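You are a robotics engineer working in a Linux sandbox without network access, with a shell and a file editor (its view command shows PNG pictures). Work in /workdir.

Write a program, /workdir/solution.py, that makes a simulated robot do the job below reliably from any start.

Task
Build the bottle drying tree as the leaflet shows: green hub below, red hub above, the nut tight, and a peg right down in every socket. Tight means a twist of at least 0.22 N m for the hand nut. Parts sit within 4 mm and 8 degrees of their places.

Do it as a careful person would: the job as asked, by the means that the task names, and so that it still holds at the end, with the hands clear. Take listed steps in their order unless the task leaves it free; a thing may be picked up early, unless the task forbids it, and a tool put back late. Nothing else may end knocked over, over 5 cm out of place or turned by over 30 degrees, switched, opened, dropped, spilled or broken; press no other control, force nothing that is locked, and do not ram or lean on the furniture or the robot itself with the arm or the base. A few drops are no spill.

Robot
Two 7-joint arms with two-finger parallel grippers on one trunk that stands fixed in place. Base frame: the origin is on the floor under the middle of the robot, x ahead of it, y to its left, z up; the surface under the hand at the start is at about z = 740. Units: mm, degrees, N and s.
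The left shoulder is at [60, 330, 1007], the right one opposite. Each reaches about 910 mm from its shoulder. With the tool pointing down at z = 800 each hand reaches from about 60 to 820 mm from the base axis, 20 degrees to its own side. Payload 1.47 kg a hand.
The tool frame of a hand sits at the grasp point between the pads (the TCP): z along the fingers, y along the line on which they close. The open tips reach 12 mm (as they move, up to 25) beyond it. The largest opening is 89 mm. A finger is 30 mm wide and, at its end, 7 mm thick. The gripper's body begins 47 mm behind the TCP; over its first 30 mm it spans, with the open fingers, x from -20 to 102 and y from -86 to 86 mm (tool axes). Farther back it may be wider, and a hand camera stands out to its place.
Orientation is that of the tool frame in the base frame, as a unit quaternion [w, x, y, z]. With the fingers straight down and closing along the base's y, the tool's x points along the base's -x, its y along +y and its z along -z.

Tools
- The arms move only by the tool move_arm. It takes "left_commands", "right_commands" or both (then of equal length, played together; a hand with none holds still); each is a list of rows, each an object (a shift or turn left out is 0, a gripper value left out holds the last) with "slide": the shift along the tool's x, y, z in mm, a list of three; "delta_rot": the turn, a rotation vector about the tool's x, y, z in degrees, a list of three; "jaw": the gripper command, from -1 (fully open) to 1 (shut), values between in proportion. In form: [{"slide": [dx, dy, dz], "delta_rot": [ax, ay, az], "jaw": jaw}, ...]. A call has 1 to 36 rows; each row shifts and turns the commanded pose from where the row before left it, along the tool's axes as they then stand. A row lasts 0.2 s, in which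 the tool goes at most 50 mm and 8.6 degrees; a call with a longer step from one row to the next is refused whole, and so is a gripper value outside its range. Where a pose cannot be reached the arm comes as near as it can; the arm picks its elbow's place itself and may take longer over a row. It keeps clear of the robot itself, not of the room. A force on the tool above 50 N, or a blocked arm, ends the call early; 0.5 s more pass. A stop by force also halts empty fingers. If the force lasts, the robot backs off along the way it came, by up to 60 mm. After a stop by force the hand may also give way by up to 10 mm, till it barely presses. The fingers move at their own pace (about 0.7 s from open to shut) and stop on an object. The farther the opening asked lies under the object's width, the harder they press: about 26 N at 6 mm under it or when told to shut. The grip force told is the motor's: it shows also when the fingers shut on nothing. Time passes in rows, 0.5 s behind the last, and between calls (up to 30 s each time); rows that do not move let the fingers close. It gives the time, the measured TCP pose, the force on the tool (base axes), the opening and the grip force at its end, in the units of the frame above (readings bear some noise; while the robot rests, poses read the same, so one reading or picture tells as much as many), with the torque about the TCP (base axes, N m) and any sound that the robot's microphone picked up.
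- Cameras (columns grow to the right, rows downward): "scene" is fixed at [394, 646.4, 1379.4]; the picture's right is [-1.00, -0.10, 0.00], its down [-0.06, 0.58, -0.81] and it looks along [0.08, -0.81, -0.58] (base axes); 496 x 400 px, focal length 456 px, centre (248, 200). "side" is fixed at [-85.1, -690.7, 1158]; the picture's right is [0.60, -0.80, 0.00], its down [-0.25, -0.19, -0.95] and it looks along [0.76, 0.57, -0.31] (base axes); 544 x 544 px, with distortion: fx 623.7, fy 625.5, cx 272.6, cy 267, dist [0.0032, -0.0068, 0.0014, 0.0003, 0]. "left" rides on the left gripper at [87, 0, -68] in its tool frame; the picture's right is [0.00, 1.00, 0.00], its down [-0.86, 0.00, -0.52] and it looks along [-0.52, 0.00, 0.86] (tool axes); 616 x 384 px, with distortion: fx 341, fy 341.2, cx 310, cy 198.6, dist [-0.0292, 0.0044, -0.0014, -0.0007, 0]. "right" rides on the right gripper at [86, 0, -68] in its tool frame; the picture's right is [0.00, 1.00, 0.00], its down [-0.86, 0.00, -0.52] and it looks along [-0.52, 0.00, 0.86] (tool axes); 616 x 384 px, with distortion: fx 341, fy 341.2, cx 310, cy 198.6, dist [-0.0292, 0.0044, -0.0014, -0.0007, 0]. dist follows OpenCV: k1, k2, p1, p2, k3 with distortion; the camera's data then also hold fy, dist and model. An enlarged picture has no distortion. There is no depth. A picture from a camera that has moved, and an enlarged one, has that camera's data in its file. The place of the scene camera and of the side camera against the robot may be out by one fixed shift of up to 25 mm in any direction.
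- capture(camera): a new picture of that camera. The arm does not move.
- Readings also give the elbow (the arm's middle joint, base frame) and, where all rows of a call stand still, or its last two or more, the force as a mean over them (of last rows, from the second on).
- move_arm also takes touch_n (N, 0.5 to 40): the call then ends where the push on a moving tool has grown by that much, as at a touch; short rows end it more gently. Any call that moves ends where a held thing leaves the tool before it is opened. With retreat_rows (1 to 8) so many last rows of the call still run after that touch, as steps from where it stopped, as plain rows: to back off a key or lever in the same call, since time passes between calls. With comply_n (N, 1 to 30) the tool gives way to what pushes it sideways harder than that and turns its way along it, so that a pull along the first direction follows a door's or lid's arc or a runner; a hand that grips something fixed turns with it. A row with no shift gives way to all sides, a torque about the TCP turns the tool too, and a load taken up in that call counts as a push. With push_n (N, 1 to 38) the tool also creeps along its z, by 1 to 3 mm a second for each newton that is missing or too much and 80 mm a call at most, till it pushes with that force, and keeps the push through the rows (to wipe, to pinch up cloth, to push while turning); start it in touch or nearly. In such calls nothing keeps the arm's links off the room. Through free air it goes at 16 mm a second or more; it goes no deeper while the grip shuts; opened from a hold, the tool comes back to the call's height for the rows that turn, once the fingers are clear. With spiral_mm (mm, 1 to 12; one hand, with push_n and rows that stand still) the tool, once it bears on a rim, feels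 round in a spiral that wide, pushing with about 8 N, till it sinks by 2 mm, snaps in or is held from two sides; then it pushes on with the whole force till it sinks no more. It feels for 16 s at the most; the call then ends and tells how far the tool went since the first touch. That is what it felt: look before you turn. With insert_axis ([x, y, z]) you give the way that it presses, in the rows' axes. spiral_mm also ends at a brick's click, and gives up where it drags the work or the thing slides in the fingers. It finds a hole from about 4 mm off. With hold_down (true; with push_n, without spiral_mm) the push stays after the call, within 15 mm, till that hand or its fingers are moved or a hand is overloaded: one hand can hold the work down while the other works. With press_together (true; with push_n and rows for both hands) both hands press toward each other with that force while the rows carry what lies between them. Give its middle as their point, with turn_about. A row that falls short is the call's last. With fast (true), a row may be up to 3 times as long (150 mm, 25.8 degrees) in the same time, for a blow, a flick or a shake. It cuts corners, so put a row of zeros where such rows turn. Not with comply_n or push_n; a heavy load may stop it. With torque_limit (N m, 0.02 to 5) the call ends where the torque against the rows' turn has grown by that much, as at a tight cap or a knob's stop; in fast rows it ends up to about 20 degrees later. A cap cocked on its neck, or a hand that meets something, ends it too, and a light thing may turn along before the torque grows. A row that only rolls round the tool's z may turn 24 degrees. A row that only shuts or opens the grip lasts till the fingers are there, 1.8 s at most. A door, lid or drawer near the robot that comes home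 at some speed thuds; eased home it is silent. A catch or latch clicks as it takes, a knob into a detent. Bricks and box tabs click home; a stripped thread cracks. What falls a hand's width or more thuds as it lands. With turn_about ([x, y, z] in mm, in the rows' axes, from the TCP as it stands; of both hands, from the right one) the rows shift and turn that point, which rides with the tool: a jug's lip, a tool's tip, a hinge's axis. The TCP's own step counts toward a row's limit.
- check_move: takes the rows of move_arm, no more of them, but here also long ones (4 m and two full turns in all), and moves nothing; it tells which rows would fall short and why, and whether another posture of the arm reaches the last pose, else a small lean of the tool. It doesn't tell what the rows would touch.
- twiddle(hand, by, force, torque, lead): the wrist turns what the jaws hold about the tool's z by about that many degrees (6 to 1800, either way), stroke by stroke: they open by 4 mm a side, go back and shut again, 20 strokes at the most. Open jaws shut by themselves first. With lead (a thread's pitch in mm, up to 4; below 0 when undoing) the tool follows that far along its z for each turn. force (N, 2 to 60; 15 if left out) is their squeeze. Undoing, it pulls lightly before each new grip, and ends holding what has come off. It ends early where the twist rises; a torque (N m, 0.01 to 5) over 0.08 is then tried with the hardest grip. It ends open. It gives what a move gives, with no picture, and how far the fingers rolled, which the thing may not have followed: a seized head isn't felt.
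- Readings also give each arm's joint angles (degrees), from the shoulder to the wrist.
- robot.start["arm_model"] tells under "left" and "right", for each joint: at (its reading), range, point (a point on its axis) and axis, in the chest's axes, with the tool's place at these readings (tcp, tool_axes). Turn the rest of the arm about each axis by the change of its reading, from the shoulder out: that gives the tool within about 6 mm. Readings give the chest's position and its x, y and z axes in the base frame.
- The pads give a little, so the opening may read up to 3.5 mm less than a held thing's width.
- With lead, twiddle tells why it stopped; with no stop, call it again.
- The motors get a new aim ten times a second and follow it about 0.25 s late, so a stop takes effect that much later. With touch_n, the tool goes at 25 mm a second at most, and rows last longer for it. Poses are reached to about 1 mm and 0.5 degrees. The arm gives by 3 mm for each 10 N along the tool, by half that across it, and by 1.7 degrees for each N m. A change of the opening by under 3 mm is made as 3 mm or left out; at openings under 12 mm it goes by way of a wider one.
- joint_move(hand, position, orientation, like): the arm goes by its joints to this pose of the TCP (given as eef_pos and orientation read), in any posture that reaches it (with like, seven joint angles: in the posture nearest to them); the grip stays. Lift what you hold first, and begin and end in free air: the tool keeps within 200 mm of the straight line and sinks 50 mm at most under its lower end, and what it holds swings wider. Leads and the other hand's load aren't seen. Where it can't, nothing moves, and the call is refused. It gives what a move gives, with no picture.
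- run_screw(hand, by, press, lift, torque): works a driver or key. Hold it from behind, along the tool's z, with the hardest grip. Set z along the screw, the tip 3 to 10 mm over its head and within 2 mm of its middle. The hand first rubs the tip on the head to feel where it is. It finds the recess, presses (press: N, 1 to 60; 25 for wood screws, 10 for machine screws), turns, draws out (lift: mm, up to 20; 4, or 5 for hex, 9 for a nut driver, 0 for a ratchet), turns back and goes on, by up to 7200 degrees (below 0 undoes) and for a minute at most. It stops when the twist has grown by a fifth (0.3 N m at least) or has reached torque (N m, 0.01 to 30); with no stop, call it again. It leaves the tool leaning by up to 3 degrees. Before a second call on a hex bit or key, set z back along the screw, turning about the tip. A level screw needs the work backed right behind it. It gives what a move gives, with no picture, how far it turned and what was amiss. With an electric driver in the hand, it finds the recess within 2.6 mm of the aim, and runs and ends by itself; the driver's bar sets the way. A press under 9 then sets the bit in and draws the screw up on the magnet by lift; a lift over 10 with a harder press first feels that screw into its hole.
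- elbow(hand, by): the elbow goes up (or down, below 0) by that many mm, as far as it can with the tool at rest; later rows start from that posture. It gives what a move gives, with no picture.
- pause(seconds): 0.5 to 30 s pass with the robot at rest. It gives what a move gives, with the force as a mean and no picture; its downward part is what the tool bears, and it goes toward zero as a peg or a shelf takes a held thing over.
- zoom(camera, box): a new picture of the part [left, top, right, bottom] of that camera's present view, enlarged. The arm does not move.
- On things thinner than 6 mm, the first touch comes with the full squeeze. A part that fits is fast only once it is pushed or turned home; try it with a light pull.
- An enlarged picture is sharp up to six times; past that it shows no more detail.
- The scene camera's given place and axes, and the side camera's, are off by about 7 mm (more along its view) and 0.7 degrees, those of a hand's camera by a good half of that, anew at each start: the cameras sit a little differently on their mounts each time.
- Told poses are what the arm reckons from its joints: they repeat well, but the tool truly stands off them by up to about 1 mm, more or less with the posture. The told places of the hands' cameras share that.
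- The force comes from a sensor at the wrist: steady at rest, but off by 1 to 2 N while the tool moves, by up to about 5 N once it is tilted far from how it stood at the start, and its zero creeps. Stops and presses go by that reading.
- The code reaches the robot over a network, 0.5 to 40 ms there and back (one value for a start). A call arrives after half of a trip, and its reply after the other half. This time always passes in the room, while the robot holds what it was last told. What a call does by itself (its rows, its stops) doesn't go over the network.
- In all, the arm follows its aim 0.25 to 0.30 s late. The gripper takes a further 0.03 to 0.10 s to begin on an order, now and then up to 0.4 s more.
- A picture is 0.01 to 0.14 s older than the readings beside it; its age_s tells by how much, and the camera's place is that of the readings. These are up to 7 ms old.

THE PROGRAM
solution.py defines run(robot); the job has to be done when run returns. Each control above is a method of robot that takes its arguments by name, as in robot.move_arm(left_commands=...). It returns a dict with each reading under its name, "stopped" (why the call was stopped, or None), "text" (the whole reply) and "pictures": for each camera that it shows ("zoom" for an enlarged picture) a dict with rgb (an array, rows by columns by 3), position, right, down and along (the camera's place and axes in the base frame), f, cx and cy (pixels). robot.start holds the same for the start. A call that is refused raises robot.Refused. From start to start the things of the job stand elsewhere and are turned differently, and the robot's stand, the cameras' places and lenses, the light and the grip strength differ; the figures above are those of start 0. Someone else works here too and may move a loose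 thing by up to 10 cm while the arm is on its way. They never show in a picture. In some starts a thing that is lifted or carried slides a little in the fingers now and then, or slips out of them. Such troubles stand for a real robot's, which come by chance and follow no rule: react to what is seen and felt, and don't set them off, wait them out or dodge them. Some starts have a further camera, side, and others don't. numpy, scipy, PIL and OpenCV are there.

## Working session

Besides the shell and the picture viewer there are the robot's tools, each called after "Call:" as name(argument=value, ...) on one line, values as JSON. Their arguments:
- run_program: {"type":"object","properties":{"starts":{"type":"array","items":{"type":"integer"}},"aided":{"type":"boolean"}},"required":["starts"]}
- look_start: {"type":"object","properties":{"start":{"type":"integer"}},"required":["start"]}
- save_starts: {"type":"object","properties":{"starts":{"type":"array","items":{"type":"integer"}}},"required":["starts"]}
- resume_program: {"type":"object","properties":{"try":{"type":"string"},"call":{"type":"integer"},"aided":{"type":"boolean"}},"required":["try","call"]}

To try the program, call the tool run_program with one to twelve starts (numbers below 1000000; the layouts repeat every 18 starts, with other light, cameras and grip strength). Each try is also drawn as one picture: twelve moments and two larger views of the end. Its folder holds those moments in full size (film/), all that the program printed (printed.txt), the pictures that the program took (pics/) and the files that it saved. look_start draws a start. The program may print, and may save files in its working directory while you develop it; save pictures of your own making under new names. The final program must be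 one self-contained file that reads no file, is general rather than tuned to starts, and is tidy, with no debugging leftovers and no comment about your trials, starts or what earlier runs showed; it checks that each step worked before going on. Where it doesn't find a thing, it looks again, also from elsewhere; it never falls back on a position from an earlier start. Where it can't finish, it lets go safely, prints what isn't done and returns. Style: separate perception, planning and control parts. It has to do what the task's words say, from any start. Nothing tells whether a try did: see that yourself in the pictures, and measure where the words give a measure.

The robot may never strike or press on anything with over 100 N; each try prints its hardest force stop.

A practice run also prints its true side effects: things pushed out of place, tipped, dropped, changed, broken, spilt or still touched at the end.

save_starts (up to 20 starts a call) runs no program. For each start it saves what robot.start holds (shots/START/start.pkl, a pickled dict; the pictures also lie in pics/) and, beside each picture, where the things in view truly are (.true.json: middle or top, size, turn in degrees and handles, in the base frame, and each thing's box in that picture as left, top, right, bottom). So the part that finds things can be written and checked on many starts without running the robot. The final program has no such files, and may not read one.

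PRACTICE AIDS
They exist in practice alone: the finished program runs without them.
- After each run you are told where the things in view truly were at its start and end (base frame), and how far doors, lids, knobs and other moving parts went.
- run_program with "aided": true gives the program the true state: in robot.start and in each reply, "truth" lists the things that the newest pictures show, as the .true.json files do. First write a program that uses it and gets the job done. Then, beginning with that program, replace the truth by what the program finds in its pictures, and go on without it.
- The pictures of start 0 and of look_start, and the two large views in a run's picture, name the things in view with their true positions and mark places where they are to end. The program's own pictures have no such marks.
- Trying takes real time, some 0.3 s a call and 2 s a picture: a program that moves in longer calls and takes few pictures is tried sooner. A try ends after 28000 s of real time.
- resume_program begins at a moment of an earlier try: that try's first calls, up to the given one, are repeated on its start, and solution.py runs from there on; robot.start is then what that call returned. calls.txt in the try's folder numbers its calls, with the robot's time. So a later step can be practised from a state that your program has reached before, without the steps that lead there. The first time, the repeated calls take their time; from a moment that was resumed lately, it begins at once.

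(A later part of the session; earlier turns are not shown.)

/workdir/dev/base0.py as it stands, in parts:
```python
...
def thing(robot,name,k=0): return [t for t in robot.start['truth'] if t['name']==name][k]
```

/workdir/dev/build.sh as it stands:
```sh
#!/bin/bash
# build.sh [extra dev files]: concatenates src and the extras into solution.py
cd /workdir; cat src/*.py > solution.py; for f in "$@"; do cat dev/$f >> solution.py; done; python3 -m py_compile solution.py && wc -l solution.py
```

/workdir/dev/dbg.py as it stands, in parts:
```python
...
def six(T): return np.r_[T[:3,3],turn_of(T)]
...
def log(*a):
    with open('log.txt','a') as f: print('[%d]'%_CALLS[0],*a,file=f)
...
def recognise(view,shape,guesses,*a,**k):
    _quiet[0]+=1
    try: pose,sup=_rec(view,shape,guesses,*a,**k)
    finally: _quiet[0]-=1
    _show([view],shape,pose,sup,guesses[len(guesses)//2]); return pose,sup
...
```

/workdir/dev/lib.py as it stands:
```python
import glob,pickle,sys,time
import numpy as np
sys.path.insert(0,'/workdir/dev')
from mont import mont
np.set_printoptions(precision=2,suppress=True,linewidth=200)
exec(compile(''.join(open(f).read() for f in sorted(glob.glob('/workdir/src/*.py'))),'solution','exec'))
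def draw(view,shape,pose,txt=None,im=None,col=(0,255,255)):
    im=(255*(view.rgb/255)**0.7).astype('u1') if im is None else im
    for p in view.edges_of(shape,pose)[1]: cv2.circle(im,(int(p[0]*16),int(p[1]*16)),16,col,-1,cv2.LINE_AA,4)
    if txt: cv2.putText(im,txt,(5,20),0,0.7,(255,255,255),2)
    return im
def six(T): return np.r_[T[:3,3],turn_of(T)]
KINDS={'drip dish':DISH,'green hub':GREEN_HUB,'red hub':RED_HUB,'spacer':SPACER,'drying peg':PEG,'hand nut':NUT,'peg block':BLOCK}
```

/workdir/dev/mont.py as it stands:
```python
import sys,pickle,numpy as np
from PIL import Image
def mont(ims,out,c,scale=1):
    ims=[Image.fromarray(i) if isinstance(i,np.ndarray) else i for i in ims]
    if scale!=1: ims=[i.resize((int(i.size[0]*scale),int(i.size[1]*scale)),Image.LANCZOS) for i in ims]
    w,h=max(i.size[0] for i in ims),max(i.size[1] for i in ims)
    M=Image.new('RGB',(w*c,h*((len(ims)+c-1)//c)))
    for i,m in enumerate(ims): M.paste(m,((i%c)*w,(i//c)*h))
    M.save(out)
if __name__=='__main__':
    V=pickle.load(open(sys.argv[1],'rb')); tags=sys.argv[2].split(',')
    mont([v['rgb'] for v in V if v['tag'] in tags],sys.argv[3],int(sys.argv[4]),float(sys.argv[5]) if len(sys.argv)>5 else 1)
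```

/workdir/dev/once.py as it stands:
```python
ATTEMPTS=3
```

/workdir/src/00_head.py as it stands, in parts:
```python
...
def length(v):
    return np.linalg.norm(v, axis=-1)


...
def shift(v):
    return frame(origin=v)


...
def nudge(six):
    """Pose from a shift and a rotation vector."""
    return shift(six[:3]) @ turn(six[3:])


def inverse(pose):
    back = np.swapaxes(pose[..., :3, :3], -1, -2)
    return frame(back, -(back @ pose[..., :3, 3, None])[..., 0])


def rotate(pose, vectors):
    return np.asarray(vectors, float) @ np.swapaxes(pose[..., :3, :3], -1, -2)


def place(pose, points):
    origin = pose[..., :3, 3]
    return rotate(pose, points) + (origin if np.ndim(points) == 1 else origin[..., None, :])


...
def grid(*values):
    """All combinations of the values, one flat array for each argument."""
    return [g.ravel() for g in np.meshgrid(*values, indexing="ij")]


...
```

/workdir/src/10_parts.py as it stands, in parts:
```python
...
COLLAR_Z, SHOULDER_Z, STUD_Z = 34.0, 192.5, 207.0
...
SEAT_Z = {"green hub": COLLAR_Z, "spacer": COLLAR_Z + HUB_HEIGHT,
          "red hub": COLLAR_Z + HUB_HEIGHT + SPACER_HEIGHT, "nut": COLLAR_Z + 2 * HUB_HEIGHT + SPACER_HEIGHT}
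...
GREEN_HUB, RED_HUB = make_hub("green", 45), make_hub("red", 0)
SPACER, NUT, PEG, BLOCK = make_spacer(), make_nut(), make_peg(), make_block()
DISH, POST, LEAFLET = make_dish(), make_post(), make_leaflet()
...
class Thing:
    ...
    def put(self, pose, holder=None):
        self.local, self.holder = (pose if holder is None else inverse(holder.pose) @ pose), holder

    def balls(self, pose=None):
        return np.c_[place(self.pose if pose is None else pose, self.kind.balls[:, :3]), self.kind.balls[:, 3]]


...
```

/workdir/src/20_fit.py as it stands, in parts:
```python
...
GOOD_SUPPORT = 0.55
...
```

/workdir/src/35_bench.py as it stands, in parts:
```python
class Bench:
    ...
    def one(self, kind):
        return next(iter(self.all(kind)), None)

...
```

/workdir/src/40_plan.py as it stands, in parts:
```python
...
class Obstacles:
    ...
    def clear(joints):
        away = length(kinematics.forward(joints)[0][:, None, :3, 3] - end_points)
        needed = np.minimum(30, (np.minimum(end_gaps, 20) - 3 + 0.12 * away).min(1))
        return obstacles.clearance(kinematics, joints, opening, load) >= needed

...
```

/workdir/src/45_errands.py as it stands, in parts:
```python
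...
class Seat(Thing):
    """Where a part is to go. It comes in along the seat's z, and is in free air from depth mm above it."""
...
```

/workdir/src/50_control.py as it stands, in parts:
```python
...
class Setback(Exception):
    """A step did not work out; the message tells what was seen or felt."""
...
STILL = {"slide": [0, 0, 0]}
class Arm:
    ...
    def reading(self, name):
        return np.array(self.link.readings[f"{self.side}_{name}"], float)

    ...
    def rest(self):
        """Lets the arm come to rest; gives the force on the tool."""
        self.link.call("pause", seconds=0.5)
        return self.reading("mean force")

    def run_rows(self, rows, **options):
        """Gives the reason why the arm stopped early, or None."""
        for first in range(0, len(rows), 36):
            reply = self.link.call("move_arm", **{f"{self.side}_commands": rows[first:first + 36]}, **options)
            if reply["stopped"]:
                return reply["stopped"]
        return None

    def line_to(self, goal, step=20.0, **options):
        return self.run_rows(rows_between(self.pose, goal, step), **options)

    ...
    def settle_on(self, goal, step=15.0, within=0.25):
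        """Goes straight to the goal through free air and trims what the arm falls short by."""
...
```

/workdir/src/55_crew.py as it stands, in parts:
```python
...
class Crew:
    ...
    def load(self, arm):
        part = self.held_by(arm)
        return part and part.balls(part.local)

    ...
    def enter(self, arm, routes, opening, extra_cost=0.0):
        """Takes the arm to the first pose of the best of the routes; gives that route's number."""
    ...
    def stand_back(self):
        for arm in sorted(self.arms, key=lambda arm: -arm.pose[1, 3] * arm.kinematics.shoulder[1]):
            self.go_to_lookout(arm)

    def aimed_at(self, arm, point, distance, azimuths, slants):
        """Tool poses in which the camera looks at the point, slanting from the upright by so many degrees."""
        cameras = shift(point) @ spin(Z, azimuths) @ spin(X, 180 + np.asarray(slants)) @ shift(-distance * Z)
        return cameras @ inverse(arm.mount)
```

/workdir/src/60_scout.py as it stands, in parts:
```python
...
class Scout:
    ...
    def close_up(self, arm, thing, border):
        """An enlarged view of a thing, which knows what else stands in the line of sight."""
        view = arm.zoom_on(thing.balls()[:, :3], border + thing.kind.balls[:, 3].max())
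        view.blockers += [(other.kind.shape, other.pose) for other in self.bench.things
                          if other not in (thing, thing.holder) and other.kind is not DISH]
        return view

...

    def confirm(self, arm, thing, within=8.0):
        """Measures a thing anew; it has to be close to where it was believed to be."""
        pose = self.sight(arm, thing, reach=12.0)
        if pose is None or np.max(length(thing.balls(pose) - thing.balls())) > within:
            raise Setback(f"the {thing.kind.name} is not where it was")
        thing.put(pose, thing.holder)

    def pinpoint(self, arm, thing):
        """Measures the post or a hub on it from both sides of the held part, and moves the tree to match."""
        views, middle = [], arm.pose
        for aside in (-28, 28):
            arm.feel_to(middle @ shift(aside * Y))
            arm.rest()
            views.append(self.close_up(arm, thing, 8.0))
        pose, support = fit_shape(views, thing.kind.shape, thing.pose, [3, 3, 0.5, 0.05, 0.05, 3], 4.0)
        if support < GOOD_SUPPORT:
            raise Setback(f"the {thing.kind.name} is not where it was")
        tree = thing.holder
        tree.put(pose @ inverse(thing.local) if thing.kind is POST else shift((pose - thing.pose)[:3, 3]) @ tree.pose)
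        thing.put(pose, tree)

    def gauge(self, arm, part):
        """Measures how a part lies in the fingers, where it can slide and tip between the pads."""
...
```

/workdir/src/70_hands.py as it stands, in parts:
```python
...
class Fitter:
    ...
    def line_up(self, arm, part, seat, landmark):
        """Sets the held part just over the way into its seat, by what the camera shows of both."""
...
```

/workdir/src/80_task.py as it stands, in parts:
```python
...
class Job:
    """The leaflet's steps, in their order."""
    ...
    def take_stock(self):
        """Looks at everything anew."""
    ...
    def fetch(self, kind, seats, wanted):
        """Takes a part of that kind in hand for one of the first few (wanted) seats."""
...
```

Call:
run_program(starts=[0], aided=true)

```text
start 0: the program crashed; ended at 200 s after 143 calls; force stops 0; side effects: tree hub low is still touched; picture: runs/010_start0/film.png
truly, at the start (base frame, mm): drip dish middle [566.0, -75.0, 844.0], turned 75.0 degrees; green hub middle [377.0, 53.0, 770.0], turned -39.0 degrees; red hub middle [359.0, -238.0, 770.0], turned 151.0 degrees; spacer middle [571.0, 110.0, 760.0], turned -149.0 degrees; drying peg middle [527.0, 261.0, 805.0], turned -88.0 degrees; drying peg middle [606.0, 264.0, 805.0], turned -88.0 degrees; drying peg middle [528.0, 211.0, 805.0], turned -88.0 degrees; drying peg middle [608.0, 214.0, 805.0], turned -88.0 degrees; drying peg middle [412.0, -383.0, 805.0], turned -105.0 degrees; drying peg middle [490.0, -404.0, 805.0], turned -105.0 degrees; drying peg middle [399.0, -432.0, 805.0], turned -105.0 degrees; drying peg middle [477.0, -452.0, 805.0], turned -105.0 degrees; hand nut middle [502.0, -300.0, 751.0], turned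 19.0 degrees; peg block middle [444.0, -418.0, 755.0], turned -105.0 degrees; peg block middle [567.0, 238.0, 755.0], turned -88.0 degrees; leaflet middle [778.0, -366.0, 873.0], turned -108.0 degrees
truly, at the end (base frame, mm): drip dish middle [566.0, -75.0, 844.0], turned 75.0 degrees; green hub middle [376.0, 52.0, 830.0], turned -39.0 degrees; red hub middle [359.0, -238.0, 770.0], turned 151.0 degrees; spacer middle [571.0, 110.0, 760.0], turned -149.0 degrees; drying peg middle [527.0, 261.0, 805.0], turned -88.0 degrees; drying peg middle [606.0, 264.0, 805.0], turned -88.0 degrees; drying peg middle [528.0, 211.0, 805.0], turned -88.0 degrees; drying peg middle [608.0, 214.0, 805.0], turned -88.0 degrees; drying peg middle [412.0, -383.0, 805.0], turned -105.0 degrees; drying peg middle [490.0, -404.0, 805.0], turned -105.0 degrees; drying peg middle [399.0, -432.0, 805.0], turned -105.0 degrees; drying peg middle [477.0, -452.0, 805.0], turned -105.0 degrees; hand nut middle [502.0, -300.0, 751.0], turned 19.0 degrees; peg block middle [567.0, 238.0, 755.0], turned -88.0 degrees; peg block middle [444.0, -418.0, 755.0], turned -105.0 degrees
Traceback (most recent call last):
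  File "solution.py", line 1670, in run
    try: _run(robot)
         ~~~~^^^^^^^
  File "solution.py", line 1599, in run
    undone = Job(robot).carry_out()
  File "solution.py", line 1589, in carry_out
    action(kind)
    ~~~~~~^^^^^^
  File "solution.py", line 1569, in stack
    (self.fitter.start_nut if kind is NUT else self.fitter.slide_on)(errand.arm, errand.part, seat)
    ~~~~~~~~~~~~~~~~~~~~~~~~~~~~~~~~~~~~~~~~~~~~~~~~~~~~~~~~~~~~~~~~^^^^^^^^^^^^^^^^^^^^^^^^^^^^^^^
  File "solution.py", line 1657, in g
    r=f(*a,**k)
  File "solution.py", line 1470, in slide_on
    self.line_up(arm, part, seat, self.bench.one(POST))
    ~~~~~~~~~~~~^^^^^^^^^^^^^^^^^^^^^^^^^^^^^^^^^^^^^^^
  File "solution.py", line 1427, in line_up
    self.hover(arm, part, seat)
    ~~~~~~~~~~^^^^^^^^^^^^^^^^^
  File "solution.py", line 1421, in hover
    self.scout.gauge(arm, part)
    ~~~~~~~~~~~~~~~~^^^^^^^^^^^
  File "solution.py", line 1378, in gauge
    pose, support = fits[fits[1][1] > fits[0][1] + 0.05]
                    ~~~~^^^^^^^^^^^^^^^^^^^^^^^^^^^^^^^^
TypeError: list indices must be integers or slices, not numpy.bool
```

```bash
cd /workdir && cut -c1-150 runs/010_start0/log.txt | tail -n +10; sed -i 's/pose, support = fits\[fits\[1\]\[1\] > fits\[0\]\[1\] + 0.05\]/pose, support = fits[1] if fits[1][1] > fits[0][1] + 0.05 else fits[0]/' src/60_scout.py; dev/build.sh dbg.py once.py; python3 -m pyflakes solution.py; wc -l src/*
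```

```text
[41] > calibrate  left
[46]    fit 9 green hub sup 0.95 at [374.85  51.14 739.09] yaw -38.9 d [-2.1  -0.03 -0.91  0.42  0.24 -0.07]
[49]    fit 10 green hub sup 0.95 at [378.16  54.29 739.8 ] yaw -38.9 d [-1.5   4.49 -0.2  -0.46 -0.32 -0.07]
[52]    fit 11 green hub sup 0.93 at [375.03  54.64 739.18] yaw -38.9 d [-4.16  2.8  -0.82  0.12 -0.53 -0.07]
[55]    fit 12 green hub sup 0.94 at [378.31  51.46 739.03] yaw -38.9 d [ 0.39  2.38 -0.97 -0.4   0.46 -0.04]
[58]    fit 13 green hub sup 0.94 at [378.3   53.06 738.11] yaw -39.0 d [-0.63  3.62 -1.89 -0.62 -0.04 -0.16]
[63]    fit 14 green hub sup 0.97 at [374.42  52.59 738.57] yaw -39.0 d [-3.35  0.83 -1.43  0.43 -0.17 -0.15]
[63] > solve_mount 
[63] < solve_mount [ 2.02 -2.75 -1.7  -0.45 -0.1  -0.01] 0.26
[67] > calibrate  right
[71]    fit 15 red hub sup 0.98 at [ 354.84 -238.02  741.62] yaw -28.3 d [-5.87 -3.56  1.62  0.26 -0.11 -0.09]
[75]    fit 16 red hub sup 0.98 at [ 362.75 -240.45  738.77] yaw -28.2 d [ 2.25 -1.97 -1.23 -0.07 -0.24  0.01]
[78]    fit 17 red hub sup 0.96 at [ 358.33 -242.39  742.1 ] yaw -28.3 d [-0.72 -5.76  2.1  -0.04  0.35 -0.1 ]
[82]    fit 18 red hub sup 0.99 at [ 357.67 -234.5   738.99] yaw -28.1 d [-5.03  0.87 -1.01  0.06 -0.03  0.05]
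[85]    fit 19 red hub sup 0.96 at [ 360.63 -235.32  740.47] yaw -28.1 d [-2.03  1.55  0.47 -0.14 -0.23  0.03]
[88]    fit 20 red hub sup 0.99 at [ 356.17 -241.31  741.93] yaw -28.3 d [-3.14 -5.83  1.93  0.16  0.19 -0.08]
[88] > solve_mount 
[88] < solve_mount [-2.11 -3.38 -0.94  0.06 -0.05  0.38] 0.31
[91] > survey 
[93]    fit 21 block sup 0.95 at [567.37 236.44 739.99] yaw -88.4 d [-4.55 -3.33 -0.01  0.    0.   -0.13]
[94]    fit 22 green hub sup 0.95 at [377.05  50.63 740.01] yaw -38.8 d [ 0.19 -0.96  0.01  0.    0.   -0.02]
[95]    fit 23 spacer sup 0.99 at [571.61 108.41 740.  ] yaw 30.8 d [ 1.29  2.37  0.   -0.    0.   -0.  ]
[97]    fit 24 dish sup 0.61 at [564.58 -76.79 740.  ] yaw 0.0 d [ 3.38 -3.19  0.   -0.   -0.    0.  ]
[98]    fit 25 block sup 0.98 at [ 444.59 -418.95  740.  ] yaw 75.0 d [-1.01  0.65 -0.   -0.    0.   -0.4 ]
[99]    fit 26 red hub sup 0.97 at [ 358.12 -239.67  739.98] yaw -28.5 d [-0.05  0.35 -0.02 -0.01 -0.   -0.32]
[100]    fit 27 nut sup 0.56 at [ 501.37 -301.25  740.01] yaw 18.8 d [-0.35  0.92  0.01 -0.   -0.   -0.69]
[112]    fit 28 leaflet sup 0.94 at [ 688.25 -338.51  740.81] yaw -17.4 d [0.45 5.92 0.81 0.   0.01 0.55]
[120] > inspect_tree 
[124]    fit 29 post sup 0.94 at [565.98 -75.7  932.51] yaw -14.4 d [  1.4    1.09   0.01  -0.     0.   -14.39]
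[127] > pick  errand(1.20 left green hub[377.  51. 740.] tilt -48)
[133]    fit 30 green hub sup 0.97 at [376.01  52.43 739.85] yaw -38.9 d [-1.93  0.75 -0.15  0.01 -0.   -0.06]
[136]    fit 31 green hub sup 0.94 at [376.35  52.73 739.68] yaw -38.9 d [ 0.07  0.45 -0.17  0.01 -0.   -0.02]
[139]    fit 32 green hub sup 0.98 at [376.49  52.66 739.78] yaw -38.9 d [ 0.15  0.02  0.09  0.   -0.   -0.01]
[141] > slide_on  left green hub[376.  53. 800.] green hub[566. -76. 774.]
[143]    fit 33 green hub sup 0.97 at [375.99  52.54 800.17] yaw -38.9 d [ 0.19 -0.72 -0.63 -0.05 -0.37  0.05]
[143]    fit 34 green hub sup 0.98 at [376.01  52.52 800.17] yaw -39.0 d [ 0.18  0.18 -0.63 -0.01 -0.37  0.16]
[143] real time 172
1672 solution.py
  197 src/00_head.py
  183 src/10_parts.py
  160 src/20_fit.py
  131 src/30_find.py
   48 src/35_bench.py
  194 src/40_plan.py
   97 src/45_errands.py
  155 src/50_control.py
   68 src/55_crew.py
  150 src/60_scout.py
  124 src/70_hands.py
   93 src/80_task.py
 1600 total
python3.13: No module named pyflakes
```

Call:
run_program(starts=[0], aided=true)

```text
start 0: the program crashed; ended at 398 s after 279 calls; force stops 0; side effects: tree spacer is still touched; picture: runs/011_start0/film.png
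truly, at the start (base frame, mm): drip dish middle [566.0, -75.0, 844.0], turned 75.0 degrees; green hub middle [377.0, 53.0, 770.0], turned -39.0 degrees; red hub middle [359.0, -238.0, 770.0], turned 151.0 degrees; spacer middle [571.0, 110.0, 760.0], turned -149.0 degrees; drying peg middle [527.0, 261.0, 805.0], turned -88.0 degrees; drying peg middle [606.0, 264.0, 805.0], turned -88.0 degrees; drying peg middle [528.0, 211.0, 805.0], turned -88.0 degrees; drying peg middle [608.0, 214.0, 805.0], turned -88.0 degrees; drying peg middle [412.0, -383.0, 805.0], turned -105.0 degrees; drying peg middle [490.0, -404.0, 805.0], turned -105.0 degrees; drying peg middle [399.0, -432.0, 805.0], turned -105.0 degrees; drying peg middle [477.0, -452.0, 805.0], turned -105.0 degrees; hand nut middle [502.0, -300.0, 751.0], turned 19.0 degrees; peg block middle [444.0, -418.0, 755.0], turned -105.0 degrees; peg block middle [567.0, 238.0, 755.0], turned -88.0 degrees; leaflet middle [778.0, -366.0, 873.0], turned -108.0 degrees
truly, at the end (base frame, mm): drip dish middle [566.0, -75.0, 844.0], turned 75.0 degrees; green hub middle [565.0, -75.0, 804.0], turned 166.0 degrees; red hub middle [359.0, -238.0, 770.0], turned 151.0 degrees; spacer middle [313.0, -400.0, 1111.0], turned -111.0 degrees; drying peg middle [527.0, 261.0, 805.0], turned -88.0 degrees; drying peg middle [606.0, 264.0, 805.0], turned -88.0 degrees; drying peg middle [528.0, 211.0, 805.0], turned -88.0 degrees; drying peg middle [608.0, 214.0, 805.0], turned -88.0 degrees; drying peg middle [412.0, -383.0, 805.0], turned -105.0 degrees; drying peg middle [490.0, -404.0, 805.0], turned -105.0 degrees; drying peg middle [399.0, -432.0, 805.0], turned -105.0 degrees; drying peg middle [477.0, -452.0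, 805.0], turned -105.0 degrees; hand nut middle [502.0, -300.0, 751.0], turned 19.0 degrees; peg block middle [444.0, -418.0, 755.0], turned -105.0 degrees
Setback with the spacer on the post: the spacer did not go on the post
Traceback (most recent call last):
  File "solution.py", line 1670, in run
    try: _run(robot)
         ~~~~^^^^^^^
  File "solution.py", line 1599, in run
    undone = Job(robot).carry_out()
  File "solution.py", line 1589, in carry_out
    action(kind)
    ~~~~~~^^^^^^
  File "solution.py", line 1568, in stack
    errand = self.fetch(kind, [seat], 1)
  File "solution.py", line 1549, in fetch
    self.bring_near(parts, seats[:wanted])
    ~~~~~~~~~~~~~~~^^^^^^^^^^^^^^^^^^^^^^^
  File "solution.py", line 1554, in bring_near
    kind = parts[0].kind
           ~~~~~^^^
IndexError: list index out of range
```

```bash
cd /workdir && cut -c1-170 runs/011_start0/log.txt | awk '/inspect_tree/{f=1} f' | head -58; cat > dev/show.py <<'E'
import sys,glob
sys.path.insert(0,'/workdir/dev')
from mont import mont
from PIL import Image
d=glob.glob('/workdir/runs/'+sys.argv[1]+'*')[0]
F=[f for n in sys.argv[2].split(',') for f in sorted(glob.glob(d+'/fit/%03d_*'%int(n)))]
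mont([Image.open(f) for f in F],'/tmp/m.png',min(len(F),3),float(sys.argv[3]) if len(sys.argv)>3 else 0.8)
E
```

```text
[120] > inspect_tree 
[124]    fit 29 post sup 0.93 at [565.87 -75.67 932.51] yaw -14.4 d [  1.33   0.52   0.01  -0.    -0.   -14.35]
[127] > pick  errand(1.20 left green hub[377.  51. 740.] tilt -48)
[133]    fit 30 green hub sup 0.98 at [376.47  52.75 740.04] yaw -38.9 d [-1.68  1.42  0.04  0.01 -0.   -0.02]
[136]    fit 31 green hub sup 0.96 at [376.42  52.73 740.02] yaw -38.9 d [-0.03 -0.05 -0.02  0.01 -0.01 -0.02]
[139]    fit 32 green hub sup 0.98 at [376.41  52.57 739.78] yaw -38.9 d [ 0.1  -0.13 -0.24  0.01 -0.   -0.  ]
[141] > slide_on  left green hub[376.  52. 799.] green hub[566. -76. 774.]
[143]    fit 33 green hub sup 0.97 at [376.86  52.34 799.19] yaw -38.9 d [-0.37 -0.11 -0.07  0.11 -0.36 -0.01]
[143]    fit 34 green hub sup 0.97 at [376.86  52.34 799.19] yaw -39.0 d [-0.37 -0.12 -0.07  0.12 -0.37  0.  ]
[148]    fit 35 green hub sup 0.97 at [565.75 -75.36 965.05] yaw 165.7 d [-0.07 -0.33 -0.39  0.   -0.12  0.07]
[148]    fit 36 green hub sup 0.96 at [565.72 -75.37 965.06] yaw 165.6 d [-0.08  0.6  -0.38  0.04 -0.13  0.15]
[154]    fit 37 post sup 0.93 at [565.5  -75.3  932.62] yaw -15.1 d [-0.45  0.26  0.12 -0.    0.   -0.79]
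[157]    fit 38 green hub sup 0.98 at [565.41 -74.97 956.28] yaw 165.1 d [ 0.18 -0.04 -0.09  0.08  0.02  0.06]
[157]    fit 39 green hub sup 0.98 at [565.41 -74.97 956.28] yaw 165.1 d [ 0.18 -0.04 -0.09  0.08  0.01  0.06]
[168]       stop: move_arm stopped in row 7 (left hand): the force on the tool changed by as much as was asked; the commanded pose now li
[170]       stop: move_arm stopped in row 5 (left hand): the force on the tool changed by as much as was asked; the commanded pose now li
[171]    feed to 150.5 -> 156.2 F [ 0.66 -1.37  0.97] off [ -0.7    0.41 156.18   0.2    0.12   0.04]
[172]       SPIRAL ['chest position: [0.1, -0.0, 1006.8]', 'chest axes: [[1.0, 0.0, 0.0], [0.0, 1.0, -0.0001], [0.0, 0.0001, 1.0]]']
[178]    feed to 5.0 -> 5.3 F [-3.37 -0.53 -0.13] off [-0.49  1.22  5.35  3.29  1.06  0.46]
[180]       stop: move_arm stopped in row 7 (left hand): the force on the tool changed by as much as was asked; the commanded pose now li
[182]       stop: move_arm stopped in row 5 (left hand): the force on the tool changed by as much as was asked; the commanded pose now li
[183]    feed to -4.0 -> 0.7 F [-0.75 -0.24  0.64] off [-0.61  1.4   0.67  3.41  0.97  0.5 ]
[190] > pick  errand(1.69 right spacer[572. 108. 740.] tilt -44)
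[197]    fit 40 spacer sup 1.00 at [570.44 109.76 739.91] yaw 31.2 d [-0.26  1.78 -0.09 -0.01  0.    0.39]
[200]    fit 41 spacer sup 0.98 at [570.73 109.68 740.02] yaw 8.3 d [  0.21  -0.22   0.11  -0.     0.   -22.89]
[203]    fit 42 spacer sup 0.99 at [570.57 109.92 740.04] yaw -36.7 d [ -0.13   0.26   0.01  -0.     0.01 -44.99]
[205] > slide_on  right spacer[571. 110. 800.] spacer[565. -75. 834.]
[207]    fit 43 spacer sup 1.00 at [570.67 109.57 800.42] yaw -36.8 d [-0.03 -0.07 -0.22  0.05 -0.24 -0.05]
[207]    fit 44 spacer sup 1.00 at [570.69 109.56 800.43] yaw -36.8 d [-0.03 -0.09 -0.25  0.04  2.66 -0.04]
[212]    fit 45 spacer sup 0.94 at [565.26 -75.25 964.77] yaw -15.3 d [ 0.05  0.08  0.26  0.03 -0.06 -0.03]
[212]    fit 46 spacer sup 0.71 at [566.13 -75.37 966.62] yaw -15.3 d [ 2.06 -0.88 -3.07  0.06  0.61 -0.06]
[218]    fit 47 post sup 0.90 at [565.63 -75.59 932.61] yaw -15.0 d [ 0.2  -0.24 -0.01 -0.01 -0.    0.1 ]
[221]    fit 48 spacer sup 0.94 at [566.78 -75.42 955.9 ] yaw -14.8 d [-0.14 -0.22 -0.05  0.07 -0.11 -0.07]
[221]    fit 49 spacer sup 0.94 at [566.78 -75.45 955.9 ] yaw -14.8 d [-0.14 -0.28 -0.04  0.03  2.91 -0.03]
[232]       stop: move_arm stopped in row 7 (right hand): the force on the tool changed by as much as was asked; the commanded pose now l
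[234]       stop: move_arm stopped in row 5 (right hand): the force on the tool changed by as much as was asked; the commanded pose now l
[235]    feed to 90.5 -> 97.8 F [1.34 0.77 1.87] off [-0.49  0.01 97.8  -0.03 -0.26  0.26]
[236]       stop: move_arm stopped in row 2 (right hand): it sank and bears again, or is held from two sides; the commanded pose is now t
[236]       SPIRAL ['chest axes: [[1.0, 0.0, 0.0001], [0.0, 1.0, 0.0001], [-0.0001, -0.0001, 1.0]]', 'stopped in row 2 (right hand): it sank and bears again, or is held f
[238] SETBACK the spacer did not go on the post
[238] > survey 
[244]    fit 50 dish sup 0.47 at [561.9  -62.86 740.  ] yaw -15.0 d [ -1.9  -45.72  -0.01  -0.    -0.     0.  ]
[245]    fit 51 block sup 0.95 at [567.41 236.36 739.99] yaw -88.4 d [-4.87 -2.23 -0.01  0.    0.    0.01]
[247]    fit 52 dish sup 0.67 at [564.45 -76.35 739.99] yaw -15.0 d [-1.06 -0.12 -0.01 -0.    0.    0.01]
[248]    fit 53 block sup 0.99 at [ 444.51 -418.95  740.  ] yaw 75.0 d [ 1.15 -0.22 -0.   -0.    0.   -0.04]
[249]    fit 54 red hub sup 0.97 at [ 357.98 -239.51  739.98] yaw -28.5 d [-0.25  0.42 -0.02 -0.01 -0.   -0.01]
[250]    fit 55 nut sup 0.56 at [ 501.26 -301.03  740.01] yaw 18.6 d [-1.03 -0.74  0.01 -0.   -0.   -0.01]
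[262]    fit 56 leaflet sup 0.69 at [ 688.09 -338.39  741.32] yaw -17.3 d [0.25 5.98 1.32 0.01 0.01 0.66]
[270] > inspect_tree 
[275]    fit 57 post sup 0.93 at [565.56 -75.55 932.51] yaw -14.3 d [ 0.87  1.05  0.01 -0.    0.02  0.74]
[279] real time 384
```

```bash
cd /workdir && python3 dev/show.py 011 37,38,40,41,42,47,48,52,55; sed -n 160,176p runs/011_start0/calls.txt | cut -c1-250
```

```text
160 220.6 s move_arm
161 221.5 s move_arm
162 222.6 s pause
163 223.6 s pause
164 225.7 s move_arm
165 226.8 s pause
166 228.9 s move_arm
167 229.9 s pause
168 231.8 s move_arm
169 232.9 s pause
170 234.4 s move_arm
171 235.4 s pause
172 243.9 s move_arm
173 245.0 s pause
174 246.0 s pause
175 248.3 s move_arm
176 249.4 s pause
```

View /tmp/m.png

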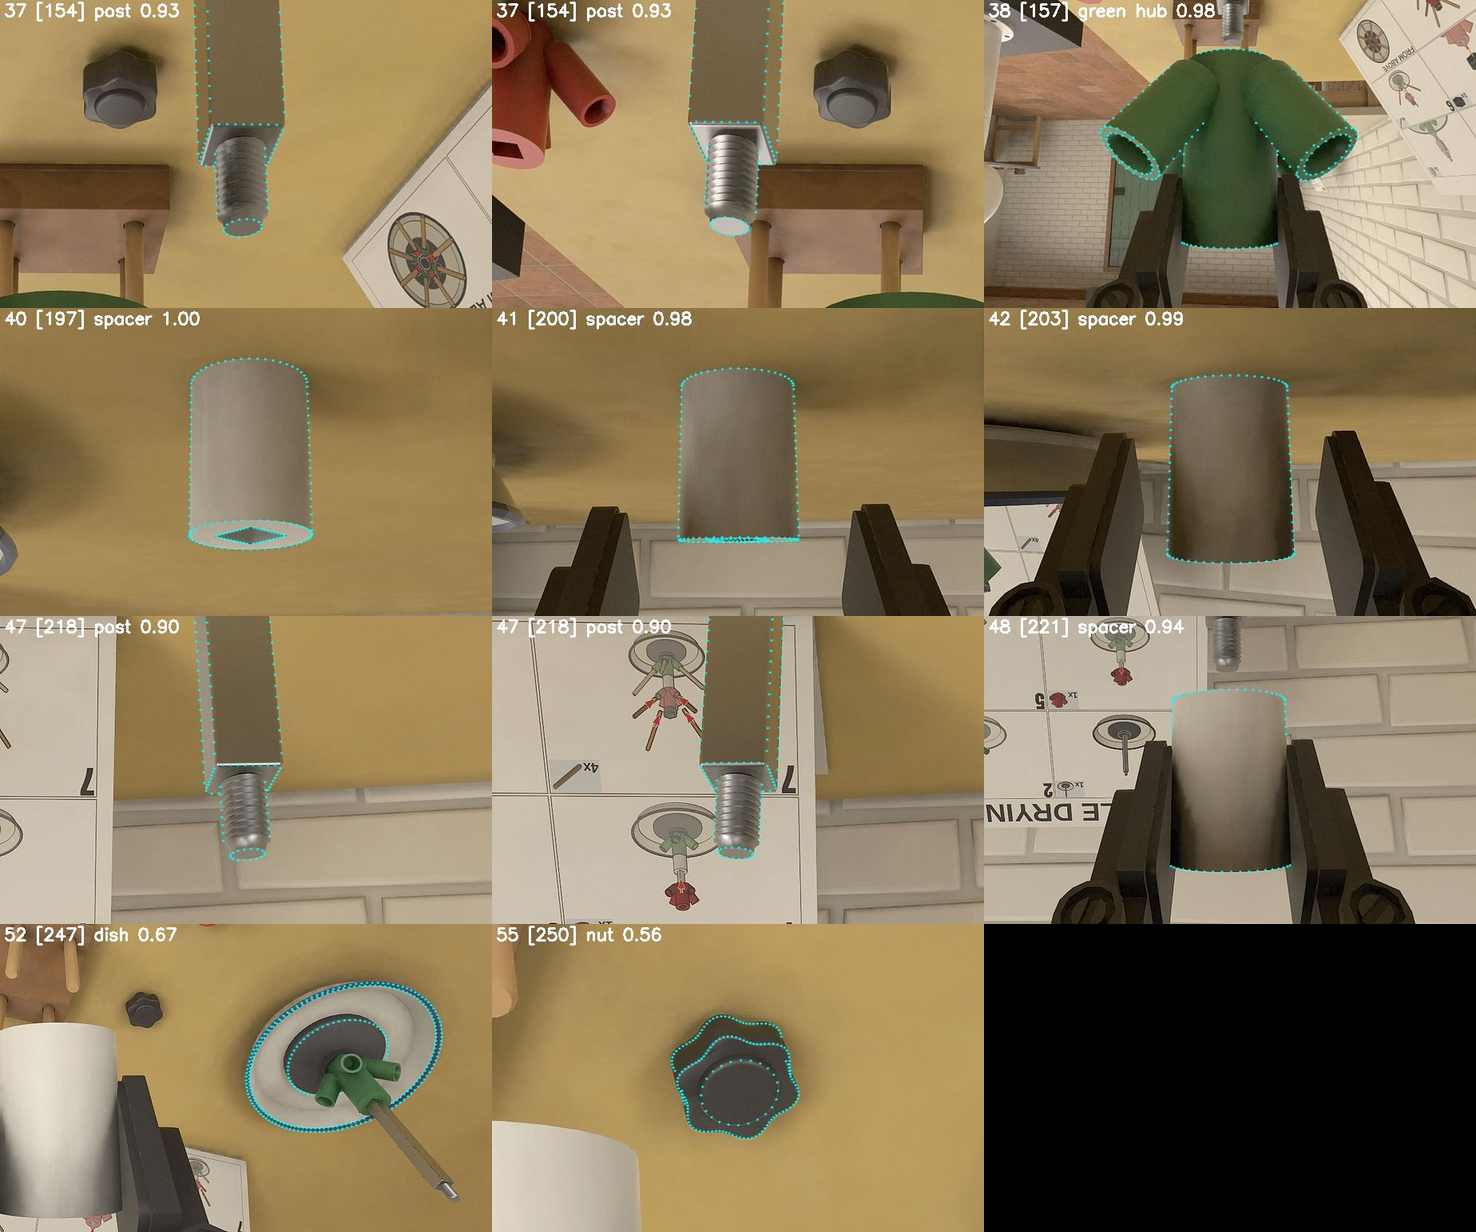

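```bash
cd /workdir && python3 - <<'E'
p='/workdir/src/60_scout.py'; s=open(p).read()
a=s.index('    def confirm('); b=s.index('    def pinpoint')
s=s[:a]+'''    def confirm(self, arm, thing, within=8.0):
        """Measures a thing anew; it has to be close to where it was believed to be."""
        view = self.close_up(arm, thing, 10.0)
        pose, support = recognise(view, thing.kind.shape, thing.pose[None], [5, 5, 0.15, 0.05, 0.05, 1], 8.0)
        if support < GOOD_SUPPORT or np.max(length(thing.balls(pose) - thing.balls())) > within:
            raise Setback(f"the {thing.kind.name} is not where it was")
        thing.put(pose, thing.holder)

'''+s[b:]
open(p,'w').write(s)
E
cat > dev/e5.py <<'E'
def run(robot):
    job=Job(robot); crew,scout,fit,bench=job.crew,job.scout,job.fitter,job.bench
    def retry(f):
        for i in range(3):
            try: job.take_stock(); return f()
            except Setback: pass
    L,R=crew.arms; V=[]
    def shots():
        V.clear()
        for kind,h,d,sl in ((NUT,12,150,(-5,-30,-50,-72)),(DISH,25,330,(-20,-55))):
            t=bench.one(kind)
            for s in sl:
                tools=crew.aimed_at(R,place(t.pose,h*Z),d,*grid(np.arange(0,360,20.),[s])); crew.enter(R,tools[:,None],R.opening)
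                v=scout.close_up(R,t,4); V.append(dict(kind=kind.name,rgb=v.rgb,f=v.f,centre=v.centre,cam=v.pose,pose=t.pose,tool=R.pose,opening=R.opening))
        pickle.dump(V,open('views.pkl','wb')); crew.stand_back()
        seat=Seat(GREEN_HUB,shift(SEAT_Z['green hub']*Z),bench.one(DISH),STUD_Z-SEAT_Z['green hub'])
        return seat,job.fetch(GREEN_HUB,[seat],1)
    seat,e=retry(shots); arm,part=e.arm,e.part
    fit.line_up(arm,part,seat,bench.one(POST)); sh=seat.depth-14.5; idle=arm.rest()
    for dx,dy,dw in ((0,0,0),(.7,0,0),(-.7,0,0),(0,.7,0),(0,-.7,0),(1.4,0,0),(-1.4,0,0),(0,1.4,0),(0,-1.4,0),(0,0,3),(0,0,6)):
        g=lambda h: seat.pose@nudge([dx,dy,h,0,0,dw])@inverse(part.local)
        arm.settle_on(g(sh+3)); log('TRIAL',dx,dy,dw)
        for k in range(10):
            arm.run_rows([{'slide':rotate(inverse(arm.pose),-Z).tolist()},STILL,STILL]); f=rotate(inverse(seat.pose),arm.reading('mean force')-idle)
            if k>1: log('  @',six(inverse(seat.pose@shift(sh*Z))@part.pose).round(1),f.round(1))
            if f[2]>7: break
        arm.line_to(shift(12*Z)@arm.pose,3); scout.gauge(arm,part)
E
dev/build.sh dbg.py e5.py
```

```text
1699 solution.py
```

Call:
run_program(starts=[1], aided=true)

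```text
start 1: the program ran to its end; ended at 451 s after 381 calls; force stops 0; side effects: tree hub low is still touched; picture: runs/012_start1/film.png
truly, at the start (base frame, mm): drip dish middle [450.0, -20.0, 844.0], turned -174.0 degrees; green hub middle [399.0, 290.0, 770.0], turned -149.0 degrees; red hub middle [309.0, -245.0, 770.0], turned -4.0 degrees; spacer middle [675.0, 243.0, 760.0], turned 136.0 degrees; drying peg middle [477.0, 214.0, 805.0], turned -83.0 degrees; drying peg middle [557.0, 224.0, 805.0], turned -83.0 degrees; drying peg middle [484.0, 164.0, 805.0], turned -83.0 degrees; drying peg middle [563.0, 175.0, 805.0], turned -83.0 degrees; drying peg middle [454.0, -300.0, 805.0], turned -136.0 degrees; drying peg middle [510.0, -358.0, 805.0], turned -136.0 degrees; drying peg middle [418.0, -335.0, 805.0], turned -136.0 degrees; drying peg middle [474.0, -393.0, 805.0], turned -136.0 degrees; hand nut middle [473.0, -214.0, 751.0], turned -85.0 degrees; peg block middle [520.0, 194.0, 755.0], turned -83.0 degrees; peg block middle [464.0, -347.0, 755.0], turned -136.0 degrees; leaflet middle [713.0, -356.0, 873.0], turned -113.0 degrees
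truly, at the end (base frame, mm): drip dish middle [450.0, -20.0, 844.0], turned -174.0 degrees; green hub middle [450.0, -20.0, 968.0], turned -79.0 degrees; red hub middle [309.0, -245.0, 770.0], turned -4.0 degrees; spacer middle [675.0, 243.0, 760.0], turned 136.0 degrees; drying peg middle [477.0, 214.0, 805.0], turned -83.0 degrees; drying peg middle [557.0, 224.0, 805.0], turned -83.0 degrees; drying peg middle [484.0, 164.0, 805.0], turned -83.0 degrees; drying peg middle [563.0, 175.0, 805.0], turned -83.0 degrees; drying peg middle [454.0, -300.0, 805.0], turned -136.0 degrees; drying peg middle [510.0, -358.0, 805.0], turned -136.0 degrees; drying peg middle [418.0, -335.0, 805.0], turned -136.0 degrees; drying peg middle [474.0, -393.0, 805.0], turned -136.0 degrees; hand nut middle [473.0, -214.0, 751.0], turned -85.0 degrees; peg block middle [520.0, 194.0, 755.0], turned -83.0 degrees; peg block middle [464.0, -347.0, 755.0], turned -136.0 degrees
```

```bash
cd /workdir && awk '/TRIAL/{f=1} f' runs/012_start1/log.txt | sed -E 's/^\[[0-9]+\] +//; s/ +/ /g' | awk '/fit/{n++; if(n%2==0)next} 1' | cut -c1-120; cd dev; python3 - <<'E'
from lib import *
V=pickle.load(open('/workdir/runs/012_start1/views.pkl','rb')); pickle.dump(V,open('/workdir/data/nutviews.pkl','wb'))
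mont([(255*(v['rgb']/255)**.6).astype('u1') for v in V],'/tmp/m.png',3,0.85)
E
```

```text
TRIAL 0 0 0
@ [ 0. 0.1 -0.7 -0.1 -0. -0.1] [ 0.1 0.2 -0.1]
@ [ 0.1 -0. -2.2 -0.1 -0. -0.1] [ 0. 0.1 -0.1]
@ [-0.1 -0. -2.4 -0.1 0.1 -0.1] [ 0. 0.1 -0.1]
@ [-0.3 0.2 -3.4 -0.1 -0. 0.1] [-0.1 0.1 -0.1]
@ [-0.2 -0.1 -4.8 -0.1 -0. 0.1] [-0.1 0. -0. ]
@ [-0.4 0.2 -6.1 -0.1 -0. 0.1] [-0. 0.1 0. ]
@ [-0.6 0.1 -6.3 -0.2 0.1 0. ] [-0.1 0.1 0. ]
@ [-0.5 0.2 -7.3 -0.1 -0. 0.1] [0. 0.1 0. ]
fit 44 green hub sup 0.97 at [449.88 -19.95 936.39] yaw 95.3 d [ 0.12 0.08 -0.16 0.03 0.07 0.11]
TRIAL 0.7 0 0
@ [ 0.5 0.1 -0.1 -0.1 -0.1 0.1] [0.1 0.1 0. ]
@ [ 0.5 0.1 0. -0.1 -0.1 0.1] [0.1 0.1 0. ]
@ [ 0.3 0. -1.2 -0.1 -0.1 0.1] [0. 0. 0.]
@ [ 0.4 0. -2.2 -0.1 -0.1 0.1] [0.2 0.1 0.1]
@ [-0.1 0.2 -3.6 -0.1 -0. 0.2] [-0.4 0. 0.2]
@ [ 0. -0.2 -4.7 -0. 0.1 0.1] [-1.6 0.3 0.4]
@ [-0.1 -0.2 -6. -0.1 -0. 0.2] [-0.9 0.4 0.1]
@ [-0.1 -0.2 -5.7 -0.1 -0. 0.2] [-0.4 0.3 0. ]
fit 46 green hub sup 0.94 at [450.02 -19.13 937.65] yaw 95.5 d [-0.29 0.15 -0.22 -0.04 0.03 0.02]
TRIAL -0.7 0 0
@ [-1.4 0. -0.6 0.2 0.3 -0.3] [-0. 0.1 0.1]
@ [-1.4 0. -0.8 0.2 0.3 -0.3] [0. 0.2 0.1]
@ [-1.1 0.2 -2.1 0.2 0.1 -0.3] [0.6 0. 0.6]
@ [-0.6 0.2 -3.6 0.2 0.1 -0.3] [1. 0.1 0.5]
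@ [-0.7 0.5 -3.6 0.1 0. -0.2] [ 2.1 -0.3 0.3]
@ [-0.5 0.2 -4.7 0. 0.1 -0.2] [ 0.9 -0.5 0.4]
@ [-0.7 0.4 -5.8 0. 0. -0.3] [ 1.9 -0.9 0.1]
@ [-0.4 -0.2 -7.2 0.3 0. -0.3] [2.2 0.5 0.1]
fit 48 green hub sup 0.94 at [449.85 -21.18 936.91] yaw 95.1 d [ 0.24 -0.24 0.48 -0.01 0.07 -0.06]
TRIAL 0 0.7 0
@ [-1.3 0.4 0.3 0. -0. -0.1] [ 0.2 0.2 -0.1]
@ [-1.1 0.6 -0.8 0. -0. -0.1] [ 0.1 0. -0. ]
@ [-1.4 0.6 -2.1 0. -0. -0.1] [ 0.1 0.2 -0. ]
@ [-1.1 0.5 -2.9 -0. -0.1 0. ] [ 0.6 -0. 0.5]
@ [-1.1 0.6 -2.9 -0. -0.1 0. ] [ 0.8 -0.1 0.4]
@ [-0.9 0.5 -4.9 0. -0. -0.1] [ 0.5 -0.1 0.1]
@ [-0.9 0.5 -5.1 0. -0. -0.1] [0.4 0. 0.1]
@ [-1. 0.5 -6.6 0. -0. -0.1] [ 0.3 0. -0. ]
fit 50 green hub sup 0.97 at [449.13 -20.21 937.88] yaw 95.2 d [0.11 0.17 0.03 0.01 0.1 0.01]
TRIAL 0 -0.7 0
@ [-0.1 -0.4 0.5 0.1 -0.2 -0.1] [ 0.2 0.2 -0.1]
@ [-0.3 -0.6 -1. 0.1 -0.2 -0.1] [ 0.1 0.1 -0.2]
@ [-0.4 -0.4 -2.2 0.1 -0.2 -0.1] [ 0.1 0.1 -0.1]
@ [-0.3 -0.5 -3.4 0.1 -0.2 -0.1] [0.2 0.5 0.2]
@ [-0.3 -0.3 -4.6 0.1 -0.2 -0.1] [ 0.2 0.5 -0. ]
@ [-0.4 -0.5 -5.8 0.1 -0.2 -0.1] [ 0.1 0.4 -0.1]
@ [-0.4 -0.5 -5.7 0.1 -0.2 -0.1] [ 0.1 0.3 -0.1]
@ [-0.5 -0.4 -6.8 0.1 -0.2 -0.1] [0. 0.2 0. ]
fit 52 green hub sup 0.94 at [450.29 -18.84 937.46] yaw 95.2 d [-0.03 -0.06 -0.54 -0.04 0.01 0.02]
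TRIAL 1.4 0 0
@ [ 2.2 0. -0. 0. -0.2 -0.1] [ 0. 0.3 -0.1]
@ [ 1.6 0.1 -0.9 -0. -0.1 -0.1] [-0.8 0.1 0.6]
@ [ 1.1 0.3 -1.7 0. -0.1 -0.1] [-1.4 0.2 1.3]
@ [ 0.9 0.1 -2.2 0.1 0.1 -0. ] [-2.4 0.7 2.1]
@ [ 0.6 0.3 -4.8 0. -0.1 -0.1] [-2.1 0.2 0.1]
@ [ 0.6 0.1 -4.4 -0.1 0.1 -0.1] [-2.8 -0.1 -0.3]
@ [ 0.6 -0.4 -5.2 -0.1 0. -0.2] [-2.4 0.4 0.3]
@ [ 0.6 0. -6. -0.1 0.2 -0.2] [-3.3 0.1 0.4]
fit 54 green hub sup 0.94 at [449.09 -18.27 936.9 ] yaw 95.2 d [ 0.01 -0.21 0.21 -0. -0.35 -0.05]
TRIAL -1.4 0 0
@ [-1.5 -0. -0.9 0.1 0.1 -0.1] [ 0.2 0.2 -0.2]
@ [-1.5 -0. -0.8 0.1 0.1 -0.1] [ 0.1 0.2 -0.1]
@ [-1.3 -0.3 -1.7 -0. 0. -0.1] [0.4 0.2 0. ]
@ [-0.8 -0.3 -3. -0. 0. -0.1] [1.2 0.3 1. ]
@ [-0.6 0.8 -4.7 0.1 -0.2 -0.1] [2.3 0.2 0.5]
@ [-0.6 0.1 -4.9 -0. -0.2 -0. ] [2.5 0.3 0.1]
@ [-0.5 0.3 -5.7 -0. -0.2 -0. ] [2.9 0.1 0.5]
@ [-0.7 -0.1 -7.2 0. -0.2 0.1] [ 1.9 0.4 -0.1]
fit 56 green hub sup 0.95 at [450.06 -21.14 936.96] yaw 95.2 d [-0.12 0.34 0.05 0.02 0.11 0.07]
TRIAL 0 1.4 0
@ [ 0.5 1.5 0.4 -0. -0.1 0.3] [-0. 0.5 -0.1]
@ [ 0.4 1.5 -0.7 -0.1 0. 0.4] [0.1 0.2 0.1]
@ [ 0.4 0.8 -1.8 -0.1 -0. 0.4] [-0. -0.5 0.7]
@ [ 0.2 0.5 -2.4 -0.2 0. 0.5] [-0.1 -0.8 1.4]
@ [ 0. 0.4 -3.9 -0.4 0. 0.5] [-0.1 -2.5 0.8]
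@ [-0. 0.1 -5. -0.4 0.1 0.4] [-1.1 -2.7 0.9]
@ [ 0.1 0.4 -5.5 -0.4 0. 0.5] [-0.4 -3.1 0.7]
@ [ 0. 0.3 -6.6 -0.4 0. 0.5] [-0.3 -3.1 0.7]
fit 58 green hub sup 0.95 at [447.48 -19.63 937.25] yaw 95.6 d [ 0.12 0.14 0.01 0.01 -0.1 -0.04]
TRIAL 0 -1.4 0
@ [ 0.2 -1.2 -0. -0. -0. -0.1] [ 0. 0.3 -0.2]
@ [-0.2 -1.3 -1.2 -0. -0. -0.1] [ 0.1 0.4 -0.2]
@ [-0.2 -0.9 -2.3 0.2 0. -0.1] [0.1 0.7 0.1]
@ [-0.2 -0.9 -2.3 0.2 0. -0.1] [0. 1. 0.]
@ [-0. -0.5 -3.8 0.2 0. -0.1] [0. 1.5 0.4]
@ [ 0.2 -0.6 -4.8 0.2 0. -0.1] [-0. 2.3 -0.1]
@ [ 0. -0.5 -6.3 0.1 -0. -0.2] [-0. 1.7 0.1]
@ [ 0.1 -0.6 -7.3 0.2 -0.1 -0.1] [ 0. 2.2 -0.3]
fit 60 green hub sup 0.95 at [450.74 -19.27 937.01] yaw 95.2 d [-0.12 -0.13 -0.12 0.04 0.07 -0.09]
TRIAL 0 0 3
@ [-0.8 0.3 -0.9 0.2 0. 2.6] [ 0.1 0.5 -0.2]
@ [-0.9 0.4 -2. 0.2 0. 2.6] [ 0.1 0.5 -0.2]
@ [-0.9 0.3 -1.9 0.2 0. 2.6] [ 0.1 0.5 -0.2]
@ [-0.4 -0.1 -3.2 0.2 -0.2 2.7] [0.5 0.4 0.1]
@ [-0.3 0.3 -4.4 0.2 -0.2 2.7] [ 0.3 0.3 -0.2]
@ [-0.6 0.2 -5.8 0.2 -0.2 2.7] [ 0.2 0.4 -0.1]
@ [-0.7 0.1 -6. 0.2 -0.1 2.7] [ 0.2 0.4 -0.1]
@ [-0.3 -0.1 -7.6 0.2 -0.1 2.7] [ 0.2 0.4 -0.1]
fit 62 green hub sup 0.95 at [449.34 -19.88 936.86] yaw 98.0 d [ 0.2 -0.36 0.17 -0.09 0.16 0.03]
TRIAL 0 0 6
@ [-1.3 -0. 0.5 0. 0.4 5.8] [-0.1 0.4 -0.1]
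@ [-1.5 0.1 -0.5 0. 0.4 5.8] [-0. 0.5 -0. ]
@ [-0.9 0. -1.9 -0. 0.2 5.7] [0.4 0.4 0.2]
@ [-0.2 0. -2.6 -0. 0.2 5.7] [1.3 0.5 1.1]
@ [-0.2 0.4 -2.9 -0. 0.2 5.7] [2.5 0.3 2.3]
@ [ 0.1 0.4 -2.9 -0.1 0.1 5.6] [2.8 0.3 4.4]
@ [-0.1 0.4 -3. 0.1 0.1 5.6] [4.1 2. 6.3]
@ [-0.3 0.4 -3. -0.1 0.3 5.7] [3.6 1.5 7.3]
fit 64 green hub sup 0.94 at [449.85 -20.48 937.83] yaw 101.0 d [-0.19 0.18 0.21 0.05 0.32 0.06]
```

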